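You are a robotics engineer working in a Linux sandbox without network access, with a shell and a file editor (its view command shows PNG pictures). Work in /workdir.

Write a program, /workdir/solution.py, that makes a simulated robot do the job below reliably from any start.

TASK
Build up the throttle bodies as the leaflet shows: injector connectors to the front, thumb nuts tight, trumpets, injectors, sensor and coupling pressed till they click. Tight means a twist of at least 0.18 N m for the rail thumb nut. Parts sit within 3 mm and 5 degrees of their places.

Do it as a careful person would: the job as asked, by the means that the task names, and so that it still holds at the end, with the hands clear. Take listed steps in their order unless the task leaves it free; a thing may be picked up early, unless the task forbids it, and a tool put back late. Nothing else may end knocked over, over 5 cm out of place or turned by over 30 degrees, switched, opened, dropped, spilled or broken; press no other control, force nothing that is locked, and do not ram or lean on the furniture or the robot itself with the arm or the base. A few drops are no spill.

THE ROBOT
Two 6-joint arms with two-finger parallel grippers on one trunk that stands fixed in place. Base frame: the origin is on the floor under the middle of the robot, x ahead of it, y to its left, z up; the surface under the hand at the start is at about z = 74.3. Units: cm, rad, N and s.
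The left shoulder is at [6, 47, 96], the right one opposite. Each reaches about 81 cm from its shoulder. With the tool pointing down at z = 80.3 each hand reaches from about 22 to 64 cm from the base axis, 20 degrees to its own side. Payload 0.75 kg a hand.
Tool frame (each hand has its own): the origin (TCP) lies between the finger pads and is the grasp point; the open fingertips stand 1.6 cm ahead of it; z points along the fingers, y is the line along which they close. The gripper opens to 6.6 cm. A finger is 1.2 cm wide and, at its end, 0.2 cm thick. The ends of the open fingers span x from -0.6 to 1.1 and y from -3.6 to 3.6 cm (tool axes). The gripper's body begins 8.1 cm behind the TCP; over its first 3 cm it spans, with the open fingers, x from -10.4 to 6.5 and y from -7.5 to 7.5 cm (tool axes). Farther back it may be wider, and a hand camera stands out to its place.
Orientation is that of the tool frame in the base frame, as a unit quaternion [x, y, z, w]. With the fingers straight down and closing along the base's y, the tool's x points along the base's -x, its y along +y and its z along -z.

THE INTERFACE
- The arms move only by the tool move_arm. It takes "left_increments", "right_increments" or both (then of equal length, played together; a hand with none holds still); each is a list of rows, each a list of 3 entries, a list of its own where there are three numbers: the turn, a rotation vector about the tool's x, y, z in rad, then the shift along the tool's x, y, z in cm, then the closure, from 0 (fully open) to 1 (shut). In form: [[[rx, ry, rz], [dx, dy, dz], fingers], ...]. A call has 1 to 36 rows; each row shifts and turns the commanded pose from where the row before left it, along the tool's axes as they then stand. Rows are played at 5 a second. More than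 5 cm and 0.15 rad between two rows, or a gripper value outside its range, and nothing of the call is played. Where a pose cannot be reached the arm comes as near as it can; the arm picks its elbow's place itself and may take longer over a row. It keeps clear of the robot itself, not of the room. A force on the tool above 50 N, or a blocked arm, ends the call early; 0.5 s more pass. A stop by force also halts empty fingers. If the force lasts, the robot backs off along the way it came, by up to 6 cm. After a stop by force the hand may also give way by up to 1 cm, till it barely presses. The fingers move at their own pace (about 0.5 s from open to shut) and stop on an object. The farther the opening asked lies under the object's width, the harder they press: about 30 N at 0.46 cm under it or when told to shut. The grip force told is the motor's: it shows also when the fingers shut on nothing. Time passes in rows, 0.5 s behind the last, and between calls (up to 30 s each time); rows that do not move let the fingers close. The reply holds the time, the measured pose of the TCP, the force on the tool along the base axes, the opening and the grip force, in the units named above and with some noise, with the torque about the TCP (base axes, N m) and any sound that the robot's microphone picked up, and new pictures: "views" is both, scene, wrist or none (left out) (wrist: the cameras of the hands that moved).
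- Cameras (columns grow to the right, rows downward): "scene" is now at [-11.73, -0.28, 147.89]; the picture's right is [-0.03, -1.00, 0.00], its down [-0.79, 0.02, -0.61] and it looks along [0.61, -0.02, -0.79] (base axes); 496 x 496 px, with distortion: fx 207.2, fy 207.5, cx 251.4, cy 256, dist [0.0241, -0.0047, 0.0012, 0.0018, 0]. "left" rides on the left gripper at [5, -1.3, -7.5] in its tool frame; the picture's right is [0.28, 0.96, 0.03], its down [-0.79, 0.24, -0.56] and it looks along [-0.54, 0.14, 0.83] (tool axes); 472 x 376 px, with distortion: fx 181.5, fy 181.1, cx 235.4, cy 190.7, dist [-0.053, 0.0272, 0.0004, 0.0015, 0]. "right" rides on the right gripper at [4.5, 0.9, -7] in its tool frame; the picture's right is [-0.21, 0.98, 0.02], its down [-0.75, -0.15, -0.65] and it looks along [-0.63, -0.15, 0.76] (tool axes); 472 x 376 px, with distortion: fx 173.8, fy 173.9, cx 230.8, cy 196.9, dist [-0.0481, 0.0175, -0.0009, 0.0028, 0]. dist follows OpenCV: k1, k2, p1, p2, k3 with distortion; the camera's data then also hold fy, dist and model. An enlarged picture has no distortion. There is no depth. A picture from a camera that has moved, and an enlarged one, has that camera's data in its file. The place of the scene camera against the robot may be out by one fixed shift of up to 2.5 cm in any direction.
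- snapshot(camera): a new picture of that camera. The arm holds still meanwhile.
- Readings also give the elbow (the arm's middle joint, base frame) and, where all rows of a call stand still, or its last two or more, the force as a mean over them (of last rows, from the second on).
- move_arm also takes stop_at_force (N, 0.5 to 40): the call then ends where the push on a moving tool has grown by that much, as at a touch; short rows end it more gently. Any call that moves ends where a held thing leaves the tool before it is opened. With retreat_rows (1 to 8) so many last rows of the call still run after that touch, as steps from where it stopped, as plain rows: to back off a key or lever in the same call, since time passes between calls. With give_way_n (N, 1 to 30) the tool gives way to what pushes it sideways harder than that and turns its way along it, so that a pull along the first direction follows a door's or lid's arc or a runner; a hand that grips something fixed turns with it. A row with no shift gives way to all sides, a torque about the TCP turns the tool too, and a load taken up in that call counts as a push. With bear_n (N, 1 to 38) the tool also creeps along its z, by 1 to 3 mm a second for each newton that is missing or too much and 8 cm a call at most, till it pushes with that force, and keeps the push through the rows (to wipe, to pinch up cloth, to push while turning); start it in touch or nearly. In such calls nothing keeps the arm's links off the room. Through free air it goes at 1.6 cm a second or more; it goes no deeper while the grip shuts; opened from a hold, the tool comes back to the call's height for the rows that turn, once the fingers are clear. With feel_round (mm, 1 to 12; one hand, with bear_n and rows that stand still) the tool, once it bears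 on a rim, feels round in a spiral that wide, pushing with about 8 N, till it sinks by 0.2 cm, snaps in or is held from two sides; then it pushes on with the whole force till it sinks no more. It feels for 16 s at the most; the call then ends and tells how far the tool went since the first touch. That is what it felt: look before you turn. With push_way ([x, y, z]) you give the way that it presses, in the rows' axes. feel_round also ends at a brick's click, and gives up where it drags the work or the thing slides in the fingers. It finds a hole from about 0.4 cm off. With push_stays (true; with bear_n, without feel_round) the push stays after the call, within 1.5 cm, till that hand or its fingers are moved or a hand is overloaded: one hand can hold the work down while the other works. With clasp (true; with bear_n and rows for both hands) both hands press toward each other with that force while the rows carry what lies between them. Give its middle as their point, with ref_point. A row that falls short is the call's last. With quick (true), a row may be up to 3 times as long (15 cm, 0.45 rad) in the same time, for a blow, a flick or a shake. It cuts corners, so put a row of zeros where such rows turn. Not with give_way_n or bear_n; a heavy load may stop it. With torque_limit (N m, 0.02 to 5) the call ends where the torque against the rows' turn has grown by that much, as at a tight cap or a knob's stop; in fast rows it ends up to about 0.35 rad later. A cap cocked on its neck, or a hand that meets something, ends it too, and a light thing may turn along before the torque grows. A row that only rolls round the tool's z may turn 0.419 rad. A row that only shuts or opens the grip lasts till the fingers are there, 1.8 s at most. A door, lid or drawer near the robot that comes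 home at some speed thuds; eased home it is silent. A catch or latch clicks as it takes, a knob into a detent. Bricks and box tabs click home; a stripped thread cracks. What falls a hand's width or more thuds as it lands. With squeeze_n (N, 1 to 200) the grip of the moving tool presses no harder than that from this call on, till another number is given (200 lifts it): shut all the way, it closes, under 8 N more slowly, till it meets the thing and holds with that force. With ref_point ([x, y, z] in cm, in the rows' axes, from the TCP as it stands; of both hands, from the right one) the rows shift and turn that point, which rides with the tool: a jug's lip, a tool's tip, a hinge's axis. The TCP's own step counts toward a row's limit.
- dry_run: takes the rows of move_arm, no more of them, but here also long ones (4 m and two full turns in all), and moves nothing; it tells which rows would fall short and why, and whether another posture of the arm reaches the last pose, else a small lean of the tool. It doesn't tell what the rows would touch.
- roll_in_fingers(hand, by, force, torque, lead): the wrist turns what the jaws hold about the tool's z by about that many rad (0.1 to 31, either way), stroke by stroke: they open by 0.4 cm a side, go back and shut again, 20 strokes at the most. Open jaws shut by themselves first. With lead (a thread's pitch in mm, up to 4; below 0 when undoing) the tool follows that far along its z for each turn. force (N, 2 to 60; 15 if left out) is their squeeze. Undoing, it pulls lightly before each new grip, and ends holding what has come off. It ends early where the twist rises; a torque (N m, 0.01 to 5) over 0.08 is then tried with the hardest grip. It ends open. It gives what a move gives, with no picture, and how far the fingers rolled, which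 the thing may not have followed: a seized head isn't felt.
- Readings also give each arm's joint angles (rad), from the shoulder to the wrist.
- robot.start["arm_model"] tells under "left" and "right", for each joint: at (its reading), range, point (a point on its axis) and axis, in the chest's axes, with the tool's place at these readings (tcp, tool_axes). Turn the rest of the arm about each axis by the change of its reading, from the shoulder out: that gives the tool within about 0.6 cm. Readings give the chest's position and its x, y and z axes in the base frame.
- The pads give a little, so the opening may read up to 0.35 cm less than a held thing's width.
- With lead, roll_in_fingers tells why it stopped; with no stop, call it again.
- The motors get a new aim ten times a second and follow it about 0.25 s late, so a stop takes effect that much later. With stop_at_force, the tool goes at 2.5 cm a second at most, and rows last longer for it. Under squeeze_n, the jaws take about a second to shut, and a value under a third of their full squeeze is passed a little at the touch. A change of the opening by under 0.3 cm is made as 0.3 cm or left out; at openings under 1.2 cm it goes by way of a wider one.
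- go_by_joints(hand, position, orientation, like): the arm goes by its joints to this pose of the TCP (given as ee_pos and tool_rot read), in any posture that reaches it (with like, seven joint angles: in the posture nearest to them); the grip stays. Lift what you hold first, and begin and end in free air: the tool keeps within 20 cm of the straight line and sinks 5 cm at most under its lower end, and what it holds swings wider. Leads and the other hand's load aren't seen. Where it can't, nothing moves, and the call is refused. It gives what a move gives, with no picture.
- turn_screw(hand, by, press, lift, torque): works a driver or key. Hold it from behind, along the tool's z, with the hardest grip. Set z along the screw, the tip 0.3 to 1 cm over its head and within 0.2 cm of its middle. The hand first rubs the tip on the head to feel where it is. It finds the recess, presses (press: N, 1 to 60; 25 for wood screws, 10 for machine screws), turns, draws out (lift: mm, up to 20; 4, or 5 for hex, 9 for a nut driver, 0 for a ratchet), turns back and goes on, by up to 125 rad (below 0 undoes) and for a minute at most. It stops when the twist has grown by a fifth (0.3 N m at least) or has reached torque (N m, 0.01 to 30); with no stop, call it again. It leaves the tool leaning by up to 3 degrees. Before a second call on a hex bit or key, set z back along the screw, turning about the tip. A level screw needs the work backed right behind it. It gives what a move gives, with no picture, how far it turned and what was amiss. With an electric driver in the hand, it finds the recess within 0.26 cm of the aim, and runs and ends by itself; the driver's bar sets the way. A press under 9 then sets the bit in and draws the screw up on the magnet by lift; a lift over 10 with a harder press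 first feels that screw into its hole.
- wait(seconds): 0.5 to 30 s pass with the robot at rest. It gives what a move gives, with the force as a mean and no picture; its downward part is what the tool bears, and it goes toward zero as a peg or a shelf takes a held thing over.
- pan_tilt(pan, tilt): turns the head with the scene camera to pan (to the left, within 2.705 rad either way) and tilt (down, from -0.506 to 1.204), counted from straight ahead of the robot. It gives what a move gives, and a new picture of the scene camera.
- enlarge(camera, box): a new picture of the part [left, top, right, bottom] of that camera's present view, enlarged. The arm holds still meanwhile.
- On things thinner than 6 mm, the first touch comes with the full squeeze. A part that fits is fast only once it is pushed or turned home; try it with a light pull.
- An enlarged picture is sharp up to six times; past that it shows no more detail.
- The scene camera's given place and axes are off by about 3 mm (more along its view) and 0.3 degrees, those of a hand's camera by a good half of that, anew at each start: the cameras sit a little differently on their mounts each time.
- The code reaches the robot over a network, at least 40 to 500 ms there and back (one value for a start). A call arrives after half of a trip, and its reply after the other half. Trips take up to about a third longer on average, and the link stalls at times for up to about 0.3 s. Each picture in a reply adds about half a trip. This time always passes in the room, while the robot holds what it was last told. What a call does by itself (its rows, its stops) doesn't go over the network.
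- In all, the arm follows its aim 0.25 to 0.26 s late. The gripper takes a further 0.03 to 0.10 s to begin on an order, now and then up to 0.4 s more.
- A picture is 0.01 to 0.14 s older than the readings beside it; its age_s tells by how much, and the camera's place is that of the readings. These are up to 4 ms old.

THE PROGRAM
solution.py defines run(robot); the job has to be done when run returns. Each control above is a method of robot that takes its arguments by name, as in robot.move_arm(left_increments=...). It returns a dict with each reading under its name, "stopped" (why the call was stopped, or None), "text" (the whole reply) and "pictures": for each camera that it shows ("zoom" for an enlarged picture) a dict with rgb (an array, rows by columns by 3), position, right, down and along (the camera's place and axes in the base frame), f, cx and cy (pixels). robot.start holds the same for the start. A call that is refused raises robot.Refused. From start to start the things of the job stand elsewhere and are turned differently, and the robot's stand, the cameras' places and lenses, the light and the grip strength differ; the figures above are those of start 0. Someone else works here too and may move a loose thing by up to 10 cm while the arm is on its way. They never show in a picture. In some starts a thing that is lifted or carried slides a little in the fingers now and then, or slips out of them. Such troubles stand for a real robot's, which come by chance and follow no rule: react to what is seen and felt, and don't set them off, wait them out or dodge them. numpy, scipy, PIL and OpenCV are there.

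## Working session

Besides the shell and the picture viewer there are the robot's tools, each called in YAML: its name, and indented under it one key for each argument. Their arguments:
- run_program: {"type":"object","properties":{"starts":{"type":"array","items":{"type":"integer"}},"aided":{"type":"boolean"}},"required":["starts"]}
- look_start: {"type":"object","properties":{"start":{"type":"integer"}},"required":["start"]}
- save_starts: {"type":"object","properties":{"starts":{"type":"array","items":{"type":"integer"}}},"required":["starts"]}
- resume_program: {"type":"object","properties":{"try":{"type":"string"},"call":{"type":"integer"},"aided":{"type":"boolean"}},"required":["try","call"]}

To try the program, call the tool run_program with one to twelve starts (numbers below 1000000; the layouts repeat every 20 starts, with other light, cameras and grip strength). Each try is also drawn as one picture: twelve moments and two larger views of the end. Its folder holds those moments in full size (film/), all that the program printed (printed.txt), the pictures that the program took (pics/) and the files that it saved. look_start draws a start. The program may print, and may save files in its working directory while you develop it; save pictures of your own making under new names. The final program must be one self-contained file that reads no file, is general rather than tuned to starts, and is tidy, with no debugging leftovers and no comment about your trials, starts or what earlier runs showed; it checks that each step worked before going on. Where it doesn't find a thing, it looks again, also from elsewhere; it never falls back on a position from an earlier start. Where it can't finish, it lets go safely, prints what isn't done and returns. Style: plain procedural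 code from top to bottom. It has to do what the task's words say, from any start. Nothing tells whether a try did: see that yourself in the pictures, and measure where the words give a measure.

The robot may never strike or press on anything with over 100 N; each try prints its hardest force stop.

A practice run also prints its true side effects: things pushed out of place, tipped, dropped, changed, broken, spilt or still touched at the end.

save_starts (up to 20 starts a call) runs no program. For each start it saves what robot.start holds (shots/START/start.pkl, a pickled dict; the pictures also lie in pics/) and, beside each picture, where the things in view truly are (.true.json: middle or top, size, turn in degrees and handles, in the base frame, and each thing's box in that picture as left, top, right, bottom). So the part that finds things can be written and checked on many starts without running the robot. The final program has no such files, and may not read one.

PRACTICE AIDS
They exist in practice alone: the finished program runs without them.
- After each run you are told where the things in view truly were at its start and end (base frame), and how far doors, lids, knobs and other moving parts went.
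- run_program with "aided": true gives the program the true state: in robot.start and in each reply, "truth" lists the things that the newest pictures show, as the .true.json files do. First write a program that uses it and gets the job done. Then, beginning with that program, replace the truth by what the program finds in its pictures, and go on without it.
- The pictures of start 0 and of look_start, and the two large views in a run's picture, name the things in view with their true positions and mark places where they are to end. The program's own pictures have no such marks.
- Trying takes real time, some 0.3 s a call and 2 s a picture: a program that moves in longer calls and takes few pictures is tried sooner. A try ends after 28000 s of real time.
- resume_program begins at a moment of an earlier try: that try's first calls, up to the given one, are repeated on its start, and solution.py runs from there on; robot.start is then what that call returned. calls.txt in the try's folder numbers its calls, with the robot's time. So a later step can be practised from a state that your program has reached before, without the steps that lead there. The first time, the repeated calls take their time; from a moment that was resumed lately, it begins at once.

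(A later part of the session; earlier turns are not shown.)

```bash
cd /workdir && cat src/h_handle.py src/i_fit.py src/j_run.py
```

```text
# ---------------------------------------------------------------- handling

def see_load(hand):
    """Fits the held part afresh, since it may have slid in the fingers."""
    arm, tool = job.arms[hand], tool_pose(hand)
    part, part.pose = arm.load, held_pose(hand)
    spread = [0.3, 0.2, 0.3, 0.2, 0.2, 0.03] if part.kind == 'ring' else [0.25, 0.1, 0.25, 0.015, 0.1, 0.05]
    pose, score = match(close_up(hand, part), part.kind, [part.pose], 0.7, spread, tool[:3, :3])
    if score < SURE - 0.07:
        raise Trouble(f'the {part.kind} is not in the fingers as it should be')
    part.pose, arm.grasp = pose, inverse(pose) @ tool


def see_rail(hand):
    """The hand's camera looks along the held rail, so the head's tells where it is lengthwise against the bank."""
    arm, tool = job.arms[hand], tool_pose(hand)
    across = close_up('scene', job.bank)
    seen, _ = match(across, 'bank', [level(job.bank.pose)], 1.0, [0.5, 0.5, 0.1, 0.002, 0.002, 0.05])
    across.pose = job.bank.pose @ inverse(seen) @ across.pose
    pose, _, _ = fit([screen(across, arm.load), close_up(hand, arm.load)], shape_of('rail'), arm.load.pose,
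                     [1, 0.1, 0.2, 0.015, 0.06, 0.03], tool[:3, :3], reaches=(14, 12, 10, 8, 6, 4, 3, 2, 2))
    arm.load.pose, arm.grasp = pose, inverse(pose) @ tool


def see_loose(hand, part):
    """Fits a loose part afresh from close by, and makes sure that it lies on the face that it was thought to."""
    was = part.pose[2, 2]
    others = [shift(*centre_of(part)[:2]) @ pose for pose in resting_poses(part.kind, job.table)
              if abs(pose[2, 2] - was) > 0.5]
    part.pose, score = match(close_up(hand, part, 1.2), part.kind, [part.pose] + others, 1.5,
                             [0.8, 0.8, 0.3, 0.01, 0.01, 0.15])
    if score < SURE:
        forget(part)
        raise Trouble(f'the {part.kind} is not where it was')
    if abs(part.pose[2, 2] - was) > 0.5:
        raise Trouble(f'the {part.kind} lies on another face')


def pick(part, hand, grasp):
    """Takes a part: looks at it from above, grips it, lifts it and checks that it came along."""
    arm, data = job.arms[hand], PARTS[part.kind]
    park(HANDS[hand == 'left'])
    arm.closure = 1 - max(data.opening, 4.5) / OPEN
    back = unit(UP - (part.pose @ grasp)[:3, 2])
    travel(hand, backed_off(hand, part.pose @ grasp, 5 * back))
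    see_loose(hand, part)
    arm.closure = 1 - data.opening / OPEN
    settle(hand, shift(*3 * back) @ part.pose @ grasp, within=0.3, slack=0.6)
    settle(hand, shift(*(data.bite + 0.7) * back) @ part.pose @ grasp, within=0.2, slack=0.3)
    settle(hand, part.pose @ grasp, within=0.15)
    if touching(hand):
        relax(hand)
    set_fingers(hand, data.width if part.kind == 'ring' else 0)
    if abs(finger_gap(hand) + 0.15 - data.width * job.scale) > 0.5:
        raise Trouble(f'the fingers missed the {part.kind}')
    if part.kind == 'rail':
        skew = wrapped(4 * np.arctan2(grasp[2, 1], grasp[1, 1])) / 4
        part.pose = shift(z=0.7 * abs(skew)) @ part.pose @ nudge(np.r_[0, 0, 0, skew, 0, 0], job.scale * UP)
    arm.load, arm.grasp, part.seat = part, inverse(part.pose) @ tool_pose(hand), None
    creep(hand, shift(z=max(2.5, data.entry + 1)) @ tool_pose(hand))
    see_load(hand)


def lower(hand, goal, grasp):
    """Lowers a frame that rides with the tool toward a pose until it bears on something; gives its height there."""
    heights = [np.inf, np.inf]
    while True:
        heights.append((tool_pose(hand) @ inverse(grasp) - goal)[2, 3])
        if heights[-3] - heights[-1] < 0.12 or heights[-1] < -0.6 or touching(hand):
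            return heights[-1]
        creep(hand, shift(z=heights[-1] - 0.35) @ goal @ grasp, inverse(grasp)[:3, 3])


def press(hand, point, most=42):
    """Pushes straight down, harder and harder, until something clicks or the fingers slide."""
    rest, height = job.arms[hand].aim, tool_pose(hand)[2, 3]
    push = -jacobian(hand, read_joints(hand), point)[2] / 100 / STIFFNESS
    for force in range(3, most + 1, 3):
        if job.fastened or norm(job.reply[hand + '_contact_force']) > 44 or tool_pose(hand)[2, 3] < height - 1.5:
            break
        command(hand, [rest + force * push] * 3)
    command(hand, [rest] * 2)


def draw_off(hand, gap):
    """Takes the strain off the arm, opens the fingers and draws them away."""
    relax(hand)
    job.arms[hand].load = None
    set_fingers(hand, gap)
    creep(hand, shift(*3.5 * unit(UP - tool_pose(hand)[:3, 2])) @ tool_pose(hand))


def put_down(hand, goals):
    """Sets the load down on the table."""
    arm, goal = job.arms[hand], best_goal(hand, goals)
    if goal is None:
        goal = shift(z=job.table - apply(arm.load.pose, shape_of(arm.load.kind).cloud)[:, 2].min()) @ arm.load.pose
    travel(hand, backed_off(hand, goal @ arm.grasp, 2.5 * UP))
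    settle(hand, shift(z=1) @ goal @ arm.grasp, within=0.3, slack=0.3)
    lower(hand, goal, arm.grasp)
    arm.load.pose = goal
    draw_off(hand, PARTS[arm.load.kind].opening)


def insert(hand, seat):
    """Sets the load into or onto a seat on the bank and lets go; sensor and coupling are pressed home at once."""
    arm, part = job.arms[hand], job.arms[hand].load
    data = PARTS[part.kind]
    entry = data.entry * job.scale
    for attempt in range(5):
        above = backed_off(hand, job.bank.pose @ seat @ arm.grasp, (entry + 2) * UP)
        (glide if attempt else travel)(hand, above)
        part.pose = held_pose(hand)
        see_bank(hand)
        see_load(hand)
        if part.kind == 'rail':
            see_rail(hand)
        goal, foot = job.bank.pose @ seat, inverse(arm.grasp)[:3, 3]
        change = step_of(backed_off(hand, goal @ arm.grasp, (entry + 2) * UP) @ inverse(above))
        if norm(change[3:5]) > (1.5 + attempt) * DEG:
            continue
        settle(hand, shift(z=entry + 0.5) @ goal @ arm.grasp, foot, within=0.07, slack=0.2)
        entered = lower(hand, goal, arm.grasp) < data.entered * job.scale
        if entered and part.kind in ('sensor', 'coupling'):
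            press(hand, foot)
            entered = job.fastened or (held_pose(hand) - goal)[2, 3] < 0.7
        if entered or job.fastened:
            part.pose = held_pose(hand)
            part.seat = seat if job.fastened else inverse(job.bank.pose) @ part.pose
            return draw_off(hand, data.opening)
        creep(hand, shift(z=entry + 1.2) @ goal @ arm.grasp)
    raise Trouble(f'the {part.kind} does not go onto its seat')


# ---------------------------------------------------------------- work on mounted parts

# Per part: the height above its foot at which the fingertips work on it, and their opening on the way there.
HOLDS = {'sensor': (3.55, 2.6), 'injector': (4.35, 2.4), 'rail': (4, 3), 'nut': (0.45, 3.8), 'coupling': (2.55, 2.4),
         'ring': (2.6, 2.4), 'short trumpet': (4.0, 4.2), 'long trumpet': (6.2, 4.2)}


def inspect(part, seat):
    """Holds the handier hand over a mounted part and sees how it sits; gives that hand and how it is to point."""
    (height, gap), spot, tree = HOLDS[part.kind], (job.bank.pose @ seat)[:3, 3], surroundings(part)
    tips = shift(*spot + height * job.scale * UP)
    options = [(hand, pointing(bearing(spot - SHOULDERS[hand]), lean * DEG, spin * DEG) @ shift(*-FINGERTIP))
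               for hand, lean, spin in product(HANDS, range(0, 41, 8), (0, -40, 40, -80, 80))]
    costs = [posture_cost(hand, tips @ axes, gap, tree, {}) + 20 * (1 + axes[2, 2]) + norm(spot - SHOULDERS[hand]) / 99
             for hand, axes in options]
    if min(costs) == np.inf:
        raise Trouble(f'no hand reaches the {part.kind}')
    hand, axes = options[np.argmin(costs)]
    park(HANDS[hand == 'left'])
    job.arms[hand].closure = 1 - 5.5 / OPEN
    travel(hand, backed_off(hand, tips @ axes, 4.5 * UP))
    see_bank(hand)
    loose = 5 if part.kind == 'ring' else 1
    guesses = [part.pose] + [frame(part.pose[:3, :3], apply(job.bank.pose @ seat, rise * UP)) for rise in (0, 1.5)]
    pose, score = match(close_up(hand, part, 1.2), part.kind, guesses, 0.6,
                        [0.07 * loose, 0.07 * loose, 0.7, 0.04 * loose, 0.04 * loose, 0.15])
    if score > SURE - 0.07:
        part.pose, part.seat = pose, inverse(job.bank.pose) @ pose
    elif not job.fastened:
        forget(part)
        raise Trouble(f'the {part.kind} is not on its seat')
    return hand, axes


def push_home(hand, axes, part, seat):
    """Presses a part home by its stem, or a trumpet by its bell. An injector is first turned to face the front."""
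    arm, (height, gap), bell = job.arms[hand], HOLDS[part.kind], 'trumpet' in part.kind
    tips = shift(*apply(part.pose, height * job.scale * UP))
    arm.closure = 1 - gap * job.scale / OPEN
    settle(hand, shift(z=0.5 if bell else 1.5) @ tips @ axes, within=0.1, slack=0.3)
    if bell:
        lower(hand, shift(z=-1) @ tips, axes)
    else:
        settle(hand, tips @ axes, within=0.1)
        set_fingers(hand, 0)
    if part.kind == 'injector':
        arm.load, arm.grasp = part, inverse(part.pose) @ tool_pose(hand)
        for _ in range(4):
            see_load(hand)
            error = bearing((inverse(job.bank.pose @ seat) @ part.pose)[:, 0])
            if abs(error) < 1.2 * DEG:
                break
            roll(hand, error)
    press(hand, FINGERTIP)
    draw_off(hand, gap - bell)


def ease_ring(hand, axes, ring, seat):
    """Frees a ring that hangs on its neck: spreads it from within, then pushes it down on both sides."""
    neck = shift(*apply(job.bank.pose @ seat, 1.7 * job.scale * UP))
    offset = centre_of(ring) - neck[:3, 3] + 2 * ring.pose[:3, 2]
    axes = turn(z=wrapped(2 * (bearing(offset) - bearing(axes[:, 1]))) / 2) @ axes
    job.arms[hand].closure = 1 - 1.3 / OPEN
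    glide(hand, backed_off(hand, neck @ axes, 3 * UP))
    settle(hand, shift(z=1) @ neck @ axes, within=0.1, slack=0.3)
    settle(hand, shift(z=0.15) @ neck @ axes, within=0.1)
    set_fingers(hand, 3.9 * job.scale)
    set_fingers(hand, 3.0)
    creep(hand, shift(z=1.5) @ neck @ axes)
    set_fingers(hand, 4.5 * job.scale)
    settle(hand, shift(z=1) @ neck @ axes, within=0.08, slack=0.3)
    lower(hand, shift(z=-0.6) @ neck, axes)
    draw_off(hand, 5.5)


def tighten(hand, seat):
    """Runs a nut down its stud stroke by stroke, and tells whether the twist has risen to well over 0.18 N m."""
    spot = apply(job.bank.pose @ seat, HOLDS['nut'][0] * UP)
    pose = shift(*spot) @ pointing(bearing(spot - SHOULDERS[hand]), 0, -2.5) @ shift(z=-FINGERTIP[2])
    if not reachable(hand, pose):
        raise Trouble('no hand reaches the nut from straight above')
    job.arms[hand].closure = 1 - HOLDS['nut'][1] / OPEN
    follow(hand, [joints_for(hand, backed_off(hand, pose, 3.5 * UP))])
    settle(hand, shift(z=2.2) @ pose, np.zeros(3), within=0.15, slack=0.3)
    settle(hand, pose, np.zeros(3), within=0.1)
    running, gain = [], 0.0
    for _ in range(14):
        set_fingers(hand, 0)
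        try:
            roll(hand, 2.2 - read_joints(hand)[5], step=0.25, torque_limit=0.12)
            running.append(twist(hand))
        except Trouble:
            if 'torque' not in str(job.reply['stopped']):
                raise
            for _ in range(20):
                gain = max(gain, twist(hand) - np.median(running[:5] or [0.07]))
                if gain > 0.28 or read_joints(hand)[5] > HIGHEST[5] - 0.1:
                    break
                roll(hand, 0.05)
            roll(hand, -0.04)
        set_fingers(hand, HOLDS['nut'][1])
        if gain > 0.28:
            break
        roll(hand, -2.5 - read_joints(hand)[5])
    glide(hand, shift(z=4) @ tool_pose(hand))
    anchor(hand)
    return gain > 0.2


# ---------------------------------------------------------------- drawing the bank within reach

WORK_SPOT = (35, 0)


def bank_path(delay):
    """Poses from the bank's place to the work spot; with a delay it comes forward before it goes aside and turns."""
    step = step_of(shift(*WORK_SPOT, job.table) @ turn(z=-np.pi / 2) @ inverse(job.bank.pose), job.bank.pose[:3, 3])
    count = int((norm(step[:3]) + 12 * abs(step[5])) * (1 + delay / 2) / 0.8) + 2
    return [nudge(step * np.r_[share, [share ** (1 + delay)] * 5], job.bank.pose[:3, 3]) @ job.bank.pose
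            for share in np.linspace(0, 1, count)]


def swept_by(path):
    """The points of the table that the bank's plate passes over."""
    plate = np.array(list(product(np.linspace(-15, 15, 31), np.linspace(-6, 6, 13), [0]))) * job.scale
    return np.vstack([apply(pose, plate)[:, :2] for pose in path])


def post_grips(hand, path, *left_out):
    """The tool poses in which a hand holds its post of the bank all along a path, closing along the pull; or None."""
    post = np.array([-np.sign(SHOULDERS[hand][1]) * STUD_X[0], RAIL_Y, 5.4]) * job.scale
    tree, best = surroundings(*left_out), (np.inf, None)
    first, pull = bearing(apply(path[0], post) - SHOULDERS[hand]), unit(apply(path[-1], post) - apply(path[0], post))
    for offset, lean in product(range(-90, 91, 10), range(0, 57, 8)):
        axes = pointing(first + offset * DEG, lean * DEG)
        poses = [shift(*apply(pose, post)) @ axes @ shift(x=-0.2) for pose in path]
        cost = posture_cost(hand, poses[0], 3.4, tree, {}) + 4 - 4 * (axes[:3, 1] @ pull) ** 2 - 3 * axes[2, 2]
        if cost < best[0] and all(reachable(hand, pose) for pose in poses):
            best = cost, poses
    return best[1]


def slide_bank(delay):
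    """Slides the bank over the table by its two posts."""
    grasps_of = {hand: inverse(job.bank.pose) @ post_grips(hand, bank_path(delay))[0] for hand in HANDS}
    for hand, grasp in grasps_of.items():
        job.arms[hand].closure = 1 - 3.4 / OPEN
        travel(hand, backed_off(hand, job.bank.pose @ grasp, 4 * UP))
        see_bank(hand)
        settle(hand, job.bank.pose @ grasp, within=0.12, slack=0.4)
        set_fingers(hand, 0)
        if abs(finger_gap(hand) - 1.3) > 0.4:
            raise Trouble("the fingers missed the bank's post")
    move_bank(level(job.bank.pose))
    path, rows = bank_path(delay), {}
    for hand in HANDS:
        tool = tool_pose(hand)
        poses = [frame(tool[:3, :3], (pose @ inverse(path[0]) @ tool)[:3, 3]) for pose in path[1:]]
        rows[hand] = rows_for(hand, aims_for(hand, [joints_for(hand, pose) for pose in poses]), 4)
    play(rows)
    relax(*HANDS)
    left, right = (tool_pose(hand)[:2, 3] for hand in HANDS)
    move_bank(shift(*(left + right) / 2, job.table) @ turn(z=bearing(right - left)) @ shift(y=-RAIL_Y * job.scale))
    for hand in HANDS:
        set_fingers(hand, 3.8)
        glide(hand, shift(z=7) @ tool_pose(hand))


def slide_plan():
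    """A way to slide the bank past the rack: its delay, the points swept and the parts that lie in the way."""
    loose = loose_parts()
    for delay in (0, 1, 3):
        path = bank_path(delay)
        lane, end = cKDTree(swept_by(path[3:])), cKDTree(swept_by(path[-1:]))
        grips = {hand: post_grips(hand, path) or post_grips(hand, path, *loose) for hand in HANDS}
        blockers = []
        for thing in loose + things_of('rack'):
            cloud = apply(thing.pose, shape_of(thing.kind).cloud[::10])
            tree = cKDTree(cloud)
            room = min((clearance(hand, pose, 3.8, tree) for hand in HANDS for pose in (grips[hand] or [])[::3]), default=9)
            if room < 0.5 or distance(lane, cloud[:, :2]) < 1.2 or distance(end, cloud[:, :2], 4) < 3.5:
                blockers.append(thing)
        if all(grips.values()) and all(thing.kind != 'rack' for thing in blockers):
            return delay, swept_by(path), blockers
    raise Trouble('the bank cannot be drawn nearer')


# ---------------------------------------------------------------- the job

STEPS = ([('sensor', (*SENSOR_XY, 2.4))] + [('injector', (x, RAIL_Y, 2.4)) for x in BODY_X]
         + [('rail', (0, RAIL_Y, 6.8))] + [('nut', (x, RAIL_Y, 8.8)) for x in STUD_X[::-1]]
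         + [('coupling', (0, RAIL_Y, 8.8))] + [('ring', (x, BODY_Y, 6.3)) for x in BODY_X[::-1]]
         + [(size + ' trumpet', (x, BODY_Y, 7.0)) for size, x in zip(('short', 'long', 'short'), BODY_X[::-1])])


def holder():
    return next((hand for hand in HANDS if job.arms[hand].load), None)


def set_aside(part, swept):
    """Takes a part to a free place off some points; if it is hemmed in, the neighbour on the robot's side instead."""
    if not holder():
        best = plan(part, free_goals(part, swept))
        others = [thing for thing in loose_parts() if thing is not part]
        if best.cost == np.inf and others:
            place = centre_of(part)[:2]
            lane = place + np.arange(20)[:, None] * unit(SHOULDERS[HANDS[int(place[1] < 0)]][:2] - place)
            part, swept = min(others, key=lambda thing: norm(centre_of(thing)[:2] - lane[6])), np.vstack([swept, lane])
            best = plan(part, free_goals(part, swept))
        if best.cost == np.inf:
            raise Trouble(f'no hand gets hold of the {part.kind}')
        pick(best.part, best.hand, best.grasp)
    put_down(holder(), free_goals(job.arms[holder()].load, swept))


def bring_bank():
    """One round of drawing the bank to where both hands reach all its seats; tells whether it stands there."""
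    survey(PARTS)
    if len(bank_path(0)) < 6:
        return True
    delay, swept, blockers = slide_plan()
    if blockers or holder():
        set_aside(max(blockers, key=lambda part: shape_of(part.kind).centre[2], default=None), swept)
    else:
        slide_bank(delay)
    return False


def bring_part(parts, seat):
    """Brings the handiest of some parts to a seat, or to a better place on the table if no grasp serves for both."""
    kind, goal = parts[0].kind, None
    if not holder():
        best = min((plan(part, seat_goals(kind, seat)) for part in parts), key=lambda option: option.cost)
        if best.cost < np.inf:
            pick(best.part, best.hand, best.grasp)
    if holder() and job.arms[holder()].load.kind == kind:
        goal = best_goal(holder(), seat_goals(kind, seat))
    if goal is None:
        set_aside(parts[0], swept_by([job.bank.pose]))
    else:
        insert(holder(), inverse(job.bank.pose) @ goal)


def mount(kind, seat):
    """One round of work on a seat; tells whether its part is home."""
    part = next((part for part in things_of(kind) if part.seat is not None and norm((part.seat - seat)[:2, 3]) < 3), None)
    if part is None:
        survey([kind])
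        parts = [part for part in things_of(kind) if part.seat is None]
        if not parts:
            raise Trouble(f'no {kind} is to be found')
        bring_part(parts, seat)
        return False
    if job.fastened and kind != 'injector':
        return True
    hand, axes = inspect(part, seat)
    height, tilt = (part.seat - seat)[2, 3], np.arccos(min(part.seat[2, 2], 1))
    spin = abs(bearing(part.seat[:, 0])) if kind == 'injector' else 0
    if kind == 'ring':
        if height < 0.45 and tilt < 5 * DEG:
            return True
        ease_ring(hand, axes, part, seat)
    elif not job.fastened and (height > PARTS[kind].entered + 0.2 or tilt > 12 * DEG or spin > 25 * DEG):
        bring_part([part], seat)
    elif kind == 'nut':
        return tighten(hand, seat)
    elif kind == 'rail' or job.fastened and spin < 3 * DEG:
        return True
    else:
        push_home(hand, axes, part, seat)
    return False


def recover(hand):
    """After a mishap: lets go of whatever is not safely held, and takes the hand up into free air."""
    arm = job.arms[hand]
    if tool_pose(hand)[2, 3] > job.table + 24 and arm.load is None:
        return anchor(hand)
    relax(hand)
    if arm.load and arm.load.seat is None:
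        try:
            see_load(hand)
        except Trouble:
            if finger_gap(hand) > 0.5:
                put_down(hand, free_goals(arm.load, swept_by([job.bank.pose])))
            else:
                forget(arm.load)
            arm.load = None
    else:
        arm.load = None
        set_fingers(hand, finger_gap(hand) + 1.5)
    glide(hand, raised(hand, tool_pose(hand), np.clip(job.table + 18 - tool_pose(hand)[2, 3], 1, 8)))
    anchor(hand)


def persist(step, *arguments):
    """Repeats a round of work until it is done, recovering from mishaps; tells whether it got done."""
    for _ in range(14):
        try:
            if step(*arguments):
                return True
        except (Trouble, job.robot.Refused) as trouble:
            print(f'Trying again: {trouble}')
            for hand, _ in product(HANDS, range(1)):
                try:
                    recover(hand)
                except (Trouble, job.robot.Refused) as trouble:
                    print(f'While recovering: {trouble}')
    return False


def prepare(robot):
    set_up(robot)
    job.bank = Record(kind='bank', pose=find_bank(table_views()), seat=np.eye(4))
    job.things.append(job.bank)
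    calibrate()


def build(kind, place):
    seat, job.fastened = shift(*np.array(place) * job.scale), False
    if not persist(mount, kind, seat):
        return False
    for part in things_of(kind):
        if part.seat is not None and norm((part.seat - seat)[:2, 3]) < 3:
            part.seat = seat
    return True
```

```bash
cd /workdir/runs/030_start103 && ls | head -5; grep -n "MARK" trace.txt | tr '\n' ';'; echo; awk '$1>=690 && $1<=800' trace.txt | cut -c1-170 | head -130
```

```text
calls.txt
film
film.png
log.pkl
m0056.pkl
24:53 MARK -2;135:188 MARK -1;183:236 MARK 0;241:294 MARK 1;270:323 MARK 2;307:360 MARK 3;350:407 MARK 4;441:499 MARK 5;605:662 MARK 6;640:698 MARK 7;760:851 MARK 8;841:933 MARK 9;927:1073 MARK 10;979:1126 MARK 11;1091:1254 MARK 12;
690 t1333 bring_part>insert>press l coupling p[-0.01 -3.13  8.88] tilt[-1.3 -0.7] yaw119.7 F[ 1  3 23] gap1.59 g33.2 T0.0 
691 t1334 bring_part>insert>press l coupling p[-0.01 -3.13  8.84] tilt[-1.4 -0.7] yaw119.8 F[ 3 -1 26] gap1.59 g32.8 T-0.03 
692 t1336 bring_part>insert>press l coupling p[-0.01 -3.21  8.53] tilt[-1.3 -0.7] yaw119.8 F[ 3 -3 28] gap1.59 g33.4 T0.02 
693 t1337 bring_part>insert>press l coupling p[ 0.02 -3.32  8.15] tilt[-1.2 -0.1] yaw119.9 F[ 4 -7 28] gap1.59 g32.5 T0.01 
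694 EVENT move_arm {'heard': 'snap'} 
694 t1338 bring_part>insert>press l coupling p[-0.17 -3.48  7.4 ] tilt[-0.6  0.3] yaw119.8 F[ 5 -8 27] gap1.5 g33.2 T-0.03 snap
695 t1340 bring_part>insert>press l coupling p[-0.17 -3.47  7.42] tilt[-0.5 -0.1] yaw119.8 F[ 3 -2  1] gap1.5 g33.3 T0.01 
696 t1341 insert>draw_off>relax l coupling p[-0.18 -3.46  7.42] tilt[-0.4 -0.2] yaw119.8 F[ 1 -3 -2] gap1.5 g33.0 T0.04 
697 t1343 insert>draw_off>set_fingers l - p[-0.   -3.44  8.28] tilt[1.9 1.1] yaw-90.4 F[ 4 -8  4] gap3.0 g0.1 T0.03 
698 t1345 insert>draw_off>creep l - p[-0.42 -3.54 11.5 ] tilt[1.8 2. ] yaw-90.4 F[ 2 -3 -4] gap3.0 g0.0 T0.0 
698 MARK 7
700 t1355 survey>park>travel l - p[-58.5    4.3   26.28] tilt[ 0.1 -0.1] yaw-71.5 F[1 0 3] gap3.0 g0.0 T0.07 
703 SEE survey s bank [ 0.2   0.69 -0.01 -0.   -0.01 -0.64] q 0.71
704 t1365 bring_part>pick>travel r - p[39.17 30.5   5.06] tilt[-3.6 12.8] yaw-75.8 F[-4 -1  2] gap4.5 g0.0 T0.01 
705 SEE see_loose r ring [-0.2   0.04  0.07 -0.27  0.13  0.01] q 0.96
706 t1367 pick>settle>creep r - p[39.24 31.07  3.35] tilt[-3.4 14. ] yaw-75.5 F[-5  0  3] gap1.8 g0.0 T0.02 
707 t1369 pick>settle>creep r - p[39.22 31.04  1.04] tilt[-3.4 13.9] yaw-75.6 F[-12  -2   2] gap1.8 g0.0 T0.02 
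708 t1370 pick>settle>creep r - p[39.05 31.53  1.19] tilt[-3.8 15.2] yaw-75.8 F[12  2 -4] gap1.8 g0.1 T0.03 
709 t1372 pick>settle>creep r - p[39.02 31.29  0.99] tilt[-3.8 14.7] yaw-75.7 F[10  1 -4] gap1.8 g0.0 T-0.02 
710 t1373 pick>settle>creep r - p[38.98 31.25  0.35] tilt[-3.5 14.6] yaw-75.6 F[-2  0  2] gap1.8 g0.0 T0.0 
711 t1375 pick>settle>creep r - p[38.95 31.38  0.31] tilt[-3.6 15. ] yaw-75.6 F[-8 -2  3] gap1.8 g0.0 T-0.04 
712 t1377 bring_part>pick>set_fingers r - p[38.98 31.53  0.35] tilt[-3.5 15.4] yaw-75.5 F[-9 -2  4] gap0.21 g0.1 T-0.04 
713 t1379 bring_part>pick>creep r ring p[36.9  30.88  2.22] tilt[-0.1  0.2] yaw89.4 F[14  2 -4] gap0.24 g0.6 T0.0 
714 SEE see_load r ring [-0.45 -0.69 -0.6  -2.42  2.61 -0.47] q 0.29
714 PRINT Trying again: the ring is not in the fingers as it should be
716 t1382 recover>relax r ring p[36.88 30.82  2.26] tilt[-0.   0.4] yaw89.4 F[-9 -1  0] gap0.24 g0.9 T-0.01 
717 SEE see_load r ring [-0.37 -0.72 -0.74  0.57  1.14  0.23] q 0.33
718 t1386 recover>glide r - p[38.86 31.37 10.31] tilt[-3.9 15.1] yaw-75.4 F[ 0  0 -5] gap0.24 g1.1 T-0.01 
720 t1394 survey>park>travel r - p[58.8   1.73 26.25] tilt[ 0.1 -0.4] yaw-110.8 F[ 3 -2  2] gap0.24 g1.7 T0.03 
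723 SEE survey s bank [-0.01 -0.   -0.01 -0.   -0.01  0.02] q 0.72
727 t1404 mount>survey>travel l - p[-10.2    9.05  22.32] tilt[4.  4.2] yaw-135.0 F[ 1 -2  3] gap3.0 g0.1 T0.02 
733 t1415 survey>park>travel l - p[-57.75   3.23  26.27] tilt[0.2 0.2] yaw-70.8 F[3 0 3] gap3.0 g0.0 T0.0 
734 t1421 mount>survey>travel r - p[11.29  8.87 22.35] tilt[-4.2  4.3] yaw-47.0 F[2 2 3] gap0.24 g1.5 T-0.06 
739 t1430 survey>park>travel r - p[58.48  1.48 26.26] tilt[-0.3 -0.2] yaw-110.6 F[1 0 3] gap0.24 g2.0 T0.03 
740 t1437 mount>survey>travel l - p[-18.58  -7.99  22.55] tilt[-1.7  0.3] yaw179.1 F[0 0 4] gap3.0 g0.1 T0.03 
743 t1446 survey>park>travel l - p[-57.77   3.19  26.41] tilt[0.2 0.2] yaw-70.6 F[1 0 4] gap3.0 g0.1 T-0.03 
744 t1453 mount>survey>travel r - p[19.23 -8.68 22.63] tilt[1.3 0.1] yaw-0.7 F[1 1 3] gap0.24 g1.5 T-0.06 
746 SEE identify ring [ 39.3 -21.5  74.3] up 1.0 q 0.84
747 SEE identify ring [ 39.3 -21.6  74.3] up 1.0 q 0.85
748 EVENT move_arm {'heard': 'thud'} 
748 t1463 survey>park>travel r - p[58.68  1.68 26.63] tilt[-0.3  0.4] yaw-110.8 F[0 0 4] gap0.21 g0.0 T0.01 thud
749 t1467 mount>survey>travel l - p[-30.45  21.92  22.5 ] tilt[2.3 6.3] yaw-108.1 F[ 1 -1  4] gap3.0 g0.0 T0.01 
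752 t1474 survey>park>travel l - p[-57.63   3.29  26.11] tilt[ 0.2 -0.4] yaw-70.9 F[3 1 3] gap3.0 g0.1 T-0.01 
753 t1478 mount>survey>travel r - p[31.95 21.08 22.33] tilt[-1.7  6.4] yaw-73.5 F[3 1 4] gap0.21 g0.0 T0.0 
757 t1486 survey>park>travel r - p[58.62  1.68 26.06] tilt[-0.4 -0.2] yaw-110.7 F[4 0 3] gap0.21 g0.1 T0.03 
758 t1488 mount>survey>travel l - p[-55.47   5.49  22.55] tilt[-0.1 -1.9] yaw-90.8 F[1 0 3] gap3.0 g0.0 T0.07 
760 t1491 survey>park>travel l - p[-57.64   3.25  26.23] tilt[-0.  -0.3] yaw-70.5 F[2 2 3] gap3.0 g0.1 T-0.05 
761 t1494 mount>survey>travel r - p[56.6   3.95 22.54] tilt[ 0.2 -1.1] yaw-90.8 F[1 0 3] gap0.21 g0.1 T-0.06 
763 SEE identify ring [ 34.5 -63.2  74.5] up 1.0 q 0.97
764 SEE identify ring [ 39.3 -21.1  74.3] up 1.0 q 0.95
767 t1499 survey>park>travel r - p[58.59  1.68 26.4 ] tilt[-0.  -0.2] yaw-111.0 F[1 0 3] gap0.21 g0.1 T0.04 
768 t1506 bring_part>pick>travel r - p[24.11  6.36  5.34] tilt[-13.2   3.4] yaw-16.3 F[2 0 4] gap4.47 g0.0 T0.08 
769 SEE see_loose r ring [ 0.15  0.43  0.19 -0.44  0.19 -0.06] q 0.83
770 t1509 pick>settle>creep r - p[23.21  6.48  3.16] tilt[-14.6   3.8] yaw-15.9 F[0 0 4] gap1.77 g0.1 T0.09 
771 t1511 pick>settle>creep r - p[22.89  6.55  1.32] tilt[-14.9   4.4] yaw-15.8 F[-2 -2  3] gap1.77 g0.0 T0.06 
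772 t1512 pick>settle>creep r - p[22.62  6.77  1.41] tilt[-15.6   5. ] yaw-15.7 F[1 0 3] gap1.77 g0.0 T0.08 
773 t1514 pick>settle>creep r - p[22.58  6.74  0.49] tilt[-15.6   5.1] yaw-15.7 F[ 0 -1  3] gap1.77 g0.0 T0.11 
774 t1515 bring_part>pick>set_fingers r - p[22.57  6.72  0.46] tilt[-15.2   5.2] yaw-15.7 F[ 0 -1  4] gap0.15 g0.8 T0.01 
775 t1517 bring_part>pick>creep r ring p[22.15  4.56  2.44] tilt[-0.3  0.4] yaw119.3 F[ 6  4 -6] gap0.12 g0.0 T-0.08 
776 SEE see_load r ring [ 0.26 -0.73 -0.52 -1.13  5.33  1.34] q 0.28
776 PRINT Trying again: the ring is not in the fingers as it should be
778 t1520 recover>relax r ring p[22.08  4.56  2.44] tilt[-0.1  0.4] yaw119.3 F[ 0  0 -1] gap0.12 g0.0 T0.02 
779 SEE see_load r ring [ 0.26 -0.73 -0.61 -1.43  3.91  0.95] q 0.3
780 t1524 recover>glide r - p[22.58  6.46 10.44] tilt[-15.6   4.6] yaw-15.5 F[-1 -1 -6] gap0.12 g0.1 T-0.05 
782 t1532 survey>park>travel r - p[58.77  1.89 26.55] tilt[0.5 0.3] yaw-110.8 F[0 1 4] gap0.12 g0.0 T-0.02 
785 SEE survey s bank [-0.    0.   -0.01 -0.   -0.01  0.  ] q 0.71
788 SEE identify ring [ 39.5 -21.8  74.3] up 1.0 q 0.98
790 t1543 bring_part>pick>travel r - p[23.98  4.13  5.2 ] tilt[-4.3 12.1] yaw-75.3 F[3 1 3] gap4.5 g0.0 T-0.05 
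791 SEE see_loose r ring [-0.22  0.03  0.03 -0.36 -0.15  0.02] q 0.97
792 t1546 pick>settle>creep r - p[24.52  4.87  3.18] tilt[-2.4 14. ] yaw-75.4 F[0 0 3] gap1.8 g0.0 T-0.1 
793 t1548 pick>settle>creep r - p[24.42  5.05  1.35] tilt[-2.7 14.5] yaw-75.4 F[0 1 3] gap1.8 g0.1 T-0.09 
794 t1550 pick>settle>creep r - p[24.35  5.24  0.25] tilt[-3.  15.1] yaw-75.4 F[0 1 3] gap1.8 g0.1 T-0.07 
795 t1551 bring_part>pick>set_fingers r - p[24.31  5.37  0.21] tilt[-3.1 15.4] yaw-75.5 F[1 2 3] gap0.24 g1.5 T-0.1 
796 t1553 bring_part>pick>creep r ring p[22.33  4.4   2.22] tilt[-0.1  1.3] yaw89.4 F[ 3  2 -6] gap0.24 g1.9 T0.04 
797 SEE see_load r ring [-0.06 -0.03 -0.1   0.33  1.84  0.19] q 0.57
798 t1560 bring_part>insert>travel r ring p[-7.18  2.04  9.74] tilt[ 0.4 -0.1] yaw120.3 F[2 2 3] gap0.24 g1.9 T-0.02 
799 SEE see_bank r bank [-0.45 -0.17  0.21 -1.05  0.01 -0.33] q 0.61
800 SEE see_load r ring [ 0.13  0.12 -0.33 -1.67 -1.93 -0.79] q 0.71
```

```bash
cd /workdir && cat mont.py; rm -f tmp/a.png; python3 -c "
from mont import mont
import cv2,glob
fs=['030_start103/v0714','030_start103/v0776','030_start103/v0797','030_start103/v0946','030_start103/v1010','030_start115/v1017','030_start115/v1083','030_start103/v0800']
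ims=[cv2.imread('runs/'+f+'.jpg') for f in fs]
import numpy as np
cv2.imwrite('tmp/a.png',np.vstack([np.hstack(ims[:4]),np.hstack(ims[4:])]))
"; grep -h "see_load . ring" runs/030_start1*/trace.txt | cut -c1-120
```

```text
import sys, cv2, numpy as np
def mont(files, out, cols=3, scale=1.0, label=True):
    ims=[]
    for f in files:
        im = cv2.imread(f) if isinstance(f,str) else f
        if scale!=1: im=cv2.resize(im,None,fx=scale,fy=scale,interpolation=cv2.INTER_CUBIC if scale>1 else cv2.INTER_AREA)
        if label and isinstance(f,str):
            im=im.copy(); cv2.putText(im,f.split('/')[-1][:-4],(3,12),0,0.42,(0,255,255),1)
        ims.append(im)
    h=max(i.shape[0] for i in ims); w=max(i.shape[1] for i in ims)
    rows=(len(ims)+cols-1)//cols
    M=np.zeros((rows*h,min(cols,len(ims))*w,3),np.uint8)
    for k,i in enumerate(ims):
        M[(k//cols)*h:(k//cols)*h+i.shape[0],(k%cols)*w:(k%cols)*w+i.shape[1]]=i
    cv2.imwrite(out,M)
if __name__=='__main__':
    mont(sys.argv[4:],sys.argv[1],int(sys.argv[2]),float(sys.argv[3]))
125 SEE see_load r ring [ 0.15 -0.2  -0.41  2.52 -3.58  0.01] q 0.91
151 SEE see_load r ring [-0.38 -0.41 -0.39  0.22  0.02  0.  ] q 0.45
714 SEE see_load r ring [-0.45 -0.69 -0.6  -2.42  2.61 -0.47] q 0.29
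717 SEE see_load r ring [-0.37 -0.72 -0.74  0.57  1.14  0.23] q 0.33
776 SEE see_load r ring [ 0.26 -0.73 -0.52 -1.13  5.33  1.34] q 0.28
779 SEE see_load r ring [ 0.26 -0.73 -0.61 -1.43  3.91  0.95] q 0.3
797 SEE see_load r ring [-0.06 -0.03 -0.1   0.33  1.84  0.19] q 0.57
800 SEE see_load r ring [ 0.13  0.12 -0.33 -1.67 -1.93 -0.79] q 0.71
803 SEE see_load r ring [ 0.09  0.1  -0.07  1.16 -2.55 -0.34] q 0.71
806 SEE see_load r ring [-0.09 -0.04 -0.06 -2.6   1.84 -0.02] q 0.7
865 SEE see_load r ring [ 0.75 -0.25 -0.23 -2.01 -6.68 -0.02] q 0.54
869 SEE see_load r ring [-0.44 -0.23 -0.47 -0.08  7.33  0.09] q 0.61
872 SEE see_load r ring [-0.25 -0.02 -0.05  2.21 -1.32  0.3 ] q 0.6
875 SEE see_load r ring [ 0.06 -0.04 -0.01  0.11 -0.04  0.01] q 0.61
946 SEE see_load r ring [-0.18  0.16  0.09  2.2   0.37  0.27] q 0.24
949 SEE see_load r ring [-0.06  0.05 -0.33 -5.13  1.86 -0.7 ] q 0.25
1010 SEE see_load r ring [-0.41 -0.69 -0.72  5.25 -0.32  0.62] q 0.38
1013 SEE see_load r ring [-0.33 -0.76 -0.82  9.13 -0.01  1.06] q 0.41
1056 SEE see_load r ring [-0.28 -0.18 -0.43 -7.47  1.02 -0.82] q 0.93
1059 SEE see_load r ring [-0.05 -0.05 -0.09 -1.28  1.13  0.07] q 0.9
1062 SEE see_load r ring [ 0.03  0.07  0.06 -0.2   0.31  0.04] q 0.88
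99 SEE see_load r ring [-0.36  0.15 -0.49  1.66 -1.73  0.05] q 0.48
1017 SEE see_load r ring [ 0.23  0.17  0.23 -4.17 -1.67 -1.15] q 0.1
1020 SEE see_load r ring [ 0.19  0.17  0.17 -5.48  0.53 -1.31] q 0.09
1083 SEE see_load r ring [ 0.44 -0.04  0.5  -0.65 -0.49 -0.13] q 0.11
1086 SEE see_load r ring [ 0.36  0.02  0.44 -2.77 -1.03 -0.64] q 0.11
```

View /workdir/tmp/a.png

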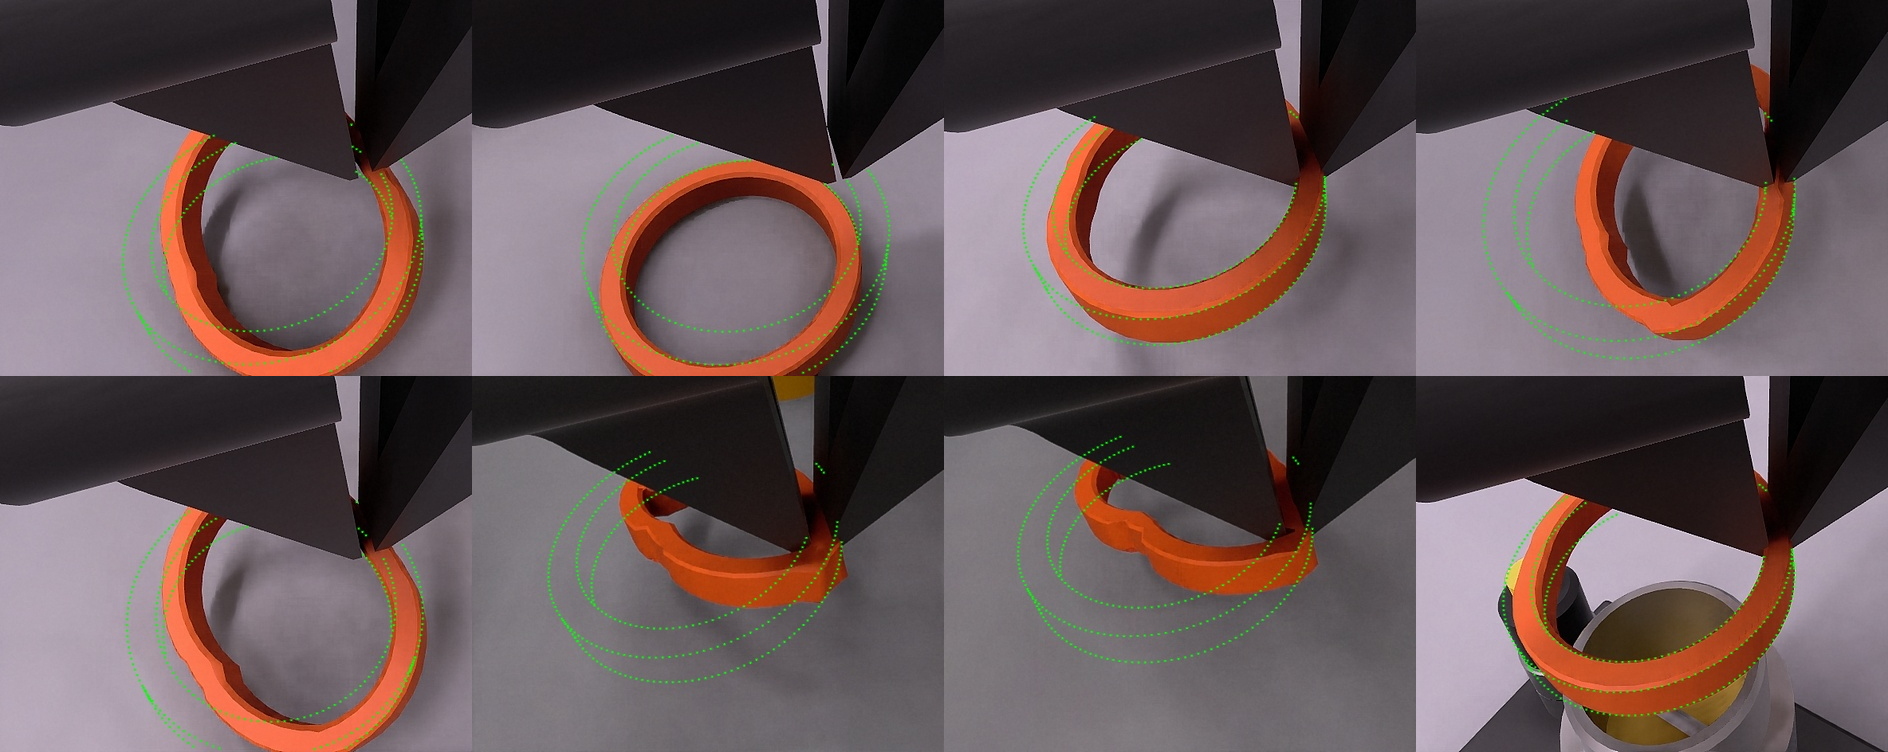

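```bash
cd /workdir && for r in 030_start103 030_start115; do grep -B3 -A1 "pick>creep . ring" runs/$r/trace.txt | grep -v "^--" | grep -v "settle" | cut -c1-150 | sed 's/bring_part>//;s/set_aside>//'; echo; done; grep "see_loose . ring" runs/030_start1*/trace.txt | cut -c18-120
```

```text
123 t200 pick>set_fingers r - p[ 10.52 -20.59   0.25] tilt[0.  0.4] yaw-34.9 F[1 0 5] gap0.18 g0.1 T0.01 
124 t202 pick>creep r ring p[  9.12 -22.74   2.53] tilt[0.1 0.3] yaw85.3 F[ 2  5 -5] gap0.21 g1.1 T0.02 
125 SEE see_load r ring [ 0.15 -0.2  -0.41  2.52 -3.58  0.01] q 0.91
149 t250 pick>set_fingers r - p[ -0.93 -19.66   0.13] tilt[ 0.2 -0.3] yaw-94.7 F[ 3  5 -4] gap0.0 g0.1 T-0.01 
150 t252 pick>creep r ring p[ -3.17 -19.31   2.49] tilt[ 0.  -0.6] yaw85.2 F[ 4  9 -5] gap0.0 g0.1 T0.02 
151 SEE see_load r ring [-0.38 -0.41 -0.39  0.22  0.02  0.  ] q 0.45
712 t1377 pick>set_fingers r - p[38.98 31.53  0.35] tilt[-3.5 15.4] yaw-75.5 F[-9 -2  4] gap0.21 g0.1 T-0.04 
713 t1379 pick>creep r ring p[36.9  30.88  2.22] tilt[-0.1  0.2] yaw89.4 F[14  2 -4] gap0.24 g0.6 T0.0 
714 SEE see_load r ring [-0.45 -0.69 -0.6  -2.42  2.61 -0.47] q 0.29
774 t1515 pick>set_fingers r - p[22.57  6.72  0.46] tilt[-15.2   5.2] yaw-15.7 F[ 0 -1  4] gap0.15 g0.8 T0.01 
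775 t1517 pick>creep r ring p[22.15  4.56  2.44] tilt[-0.3  0.4] yaw119.3 F[ 6  4 -6] gap0.12 g0.0 T-0.08 
776 SEE see_load r ring [ 0.26 -0.73 -0.52 -1.13  5.33  1.34] q 0.28
795 t1551 pick>set_fingers r - p[24.31  5.37  0.21] tilt[-3.1 15.4] yaw-75.5 F[1 2 3] gap0.24 g1.5 T-0.1 
796 t1553 pick>creep r ring p[22.33  4.4   2.22] tilt[-0.1  1.3] yaw89.4 F[ 3  2 -6] gap0.24 g1.9 T0.04 
797 SEE see_load r ring [-0.06 -0.03 -0.1   0.33  1.84  0.19] q 0.57
863 t1675 pick>set_fingers r - p[63.3   4.87  0.51] tilt[2.  7.4] yaw-105.5 F[ 1 -1  3] gap0.0 g0.1 T-0.02 
864 t1677 pick>creep r ring p[61.05  5.3   2.76] tilt[-0.2 -0.3] yaw89.3 F[ 5 -2 -5] gap0.0 g0.1 T-0.09 
865 SEE see_load r ring [ 0.75 -0.25 -0.23 -2.01 -6.68 -0.02] q 0.54
944 t1824 pick>set_fingers r - p[65.5  -1.08  0.72] tilt[2.2 7.5] yaw-105.8 F[0 0 5] gap0.0 g0.1 T-0.01 
945 t1826 pick>creep r ring p[63.49 -0.47  2.83] tilt[-0.2  0.3] yaw89.3 F[ 5 -4 -6] gap0.21 g0.1 T-0.02 
946 SEE see_load r ring [-0.18  0.16  0.09  2.2   0.37  0.27] q 0.24
1008 t1963 pick>set_fingers r - p[39.31  4.22  0.4 ] tilt[-1.3  7.6] yaw-75.7 F[-3 -1  7] gap0.24 g0.0 T-0.05 
1009 t1965 pick>creep r ring p[37.15  3.43  2.54] tilt[-0.4  0.4] yaw89.2 F[ 3 -1 -7] gap0.21 g0.5 T0.0 
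1010 SEE see_load r ring [-0.41 -0.69 -0.72  5.25 -0.32  0.62] q 0.38
1054 t2049 pick>set_fingers r - p[58.48 -1.99  0.57] tilt[-4.7  6.6] yaw-60.9 F[-1  1  2] gap0.21 g1.4 T-0.07 
1055 t2051 pick>creep r ring p[56.64 -2.93  2.9 ] tilt[ 0.4 -0.6] yaw89.6 F[ 6 -3 -7] gap0.21 g1.0 T-0.08 
1056 SEE see_load r ring [-0.28 -0.18 -0.43 -7.47  1.02 -0.82] q 0.93

96 t128 pick>relax r - p[ -2.51 -21.85   0.84] tilt[1.  0.6] yaw-55.7 F[-2 -5 -1] gap1.85 g0.0 T0.01 
97 t129 pick>set_fingers r - p[ -2.47 -21.85   0.86] tilt[1.1 0.6] yaw-55.8 F[-1 -2 -1] gap0.22 g0.8 T-0.03 
98 t131 pick>creep r ring p[ -0.75 -20.76   2.37] tilt[ 0.  -0.2] yaw64.2 F[ 0 -1 -4] gap0.22 g1.1 T-0.04 
99 SEE see_load r ring [-0.36  0.15 -0.49  1.66 -1.73  0.05] q 0.48
1014 t1668 pick>relax r - p[27.17 17.71  0.81] tilt[-3.2 14.1] yaw-75.9 F[-4 -1  1] gap1.85 g0.0 T-0.01 
1015 t1670 pick>set_fingers r - p[27.12 17.74  0.87] tilt[-3.3 14.1] yaw-75.9 F[-5 -1  1] gap0.2 g2.8 T-0.04 
1016 t1671 pick>creep r ring p[25.18 17.24  2.18] tilt[-0.1  0.1] yaw89.1 F[ 3  2 -4] gap0.2 g1.8 T0.05 
1017 SEE see_load r ring [ 0.23  0.17  0.23 -4.17 -1.67 -1.15] q 0.1
1080 t1787 pick>relax r - p[48.23 14.82  0.96] tilt[ 4.5 14.1] yaw-105.7 F[-5  0 -1] gap1.76 g0.1 T0.08 
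1081 t1788 pick>set_fingers r - p[48.16 15.01  1.03] tilt[ 4.3 14.5] yaw-105.9 F[-2  1  0] gap0.18 g1.2 T-0.03 
1082 t1790 pick>creep r ring p[46.04 15.4   2.48] tilt[-0.2  0.5] yaw89.0 F[ 7  0 -4] gap0.18 g1.6 T0.05 
1083 SEE see_load r ring [ 0.44 -0.04  0.5  -0.65 -0.49 -0.13] q 0.11

/trace.txt:118 SEE see_loose r ring [-0.29  0.01  0.05 -0.02  0.12 -0.  ] q 0.96
/trace.txt:144 SEE see_loose r ring [-0.25 -0.04 -0.05 -0.11 -0.17  0.02] q 0.96
/trace.txt:705 SEE see_loose r ring [-0.2   0.04  0.07 -0.27  0.13  0.01] q 0.96
/trace.txt:769 SEE see_loose r ring [ 0.15  0.43  0.19 -0.44  0.19 -0.06] q 0.83
/trace.txt:791 SEE see_loose r ring [-0.22  0.03  0.03 -0.36 -0.15  0.02] q 0.97
/trace.txt:858 SEE see_loose r ring [-0.26  0.27  0.44 -0.25 -0.02  0.03] q 0.97
/trace.txt:940 SEE see_loose r ring [ 0.04  0.11  0.22 -0.08  0.15 -0.05] q 0.97
/trace.txt:1003 SEE see_loose r ring [-0.05 -0.26  0.17 -0.23  0.01  0.03] q 0.97
/trace.txt:1048 SEE see_loose r ring [-0.14  0.03  0.42  0.34 -0.14  0.02] q 0.97
/trace.txt:92 SEE see_loose r ring [-0.59  0.3   0.1   0.22 -0.54 -0.08] q 0.85
/trace.txt:1009 SEE see_loose r ring [-0.37  0.05  0.02  0.11  0.17  0.03] q 0.94
/trace.txt:1075 SEE see_loose r ring [-0.44 -0.08  0.14 -0.24  0.45 -0.22] q 0.87
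```

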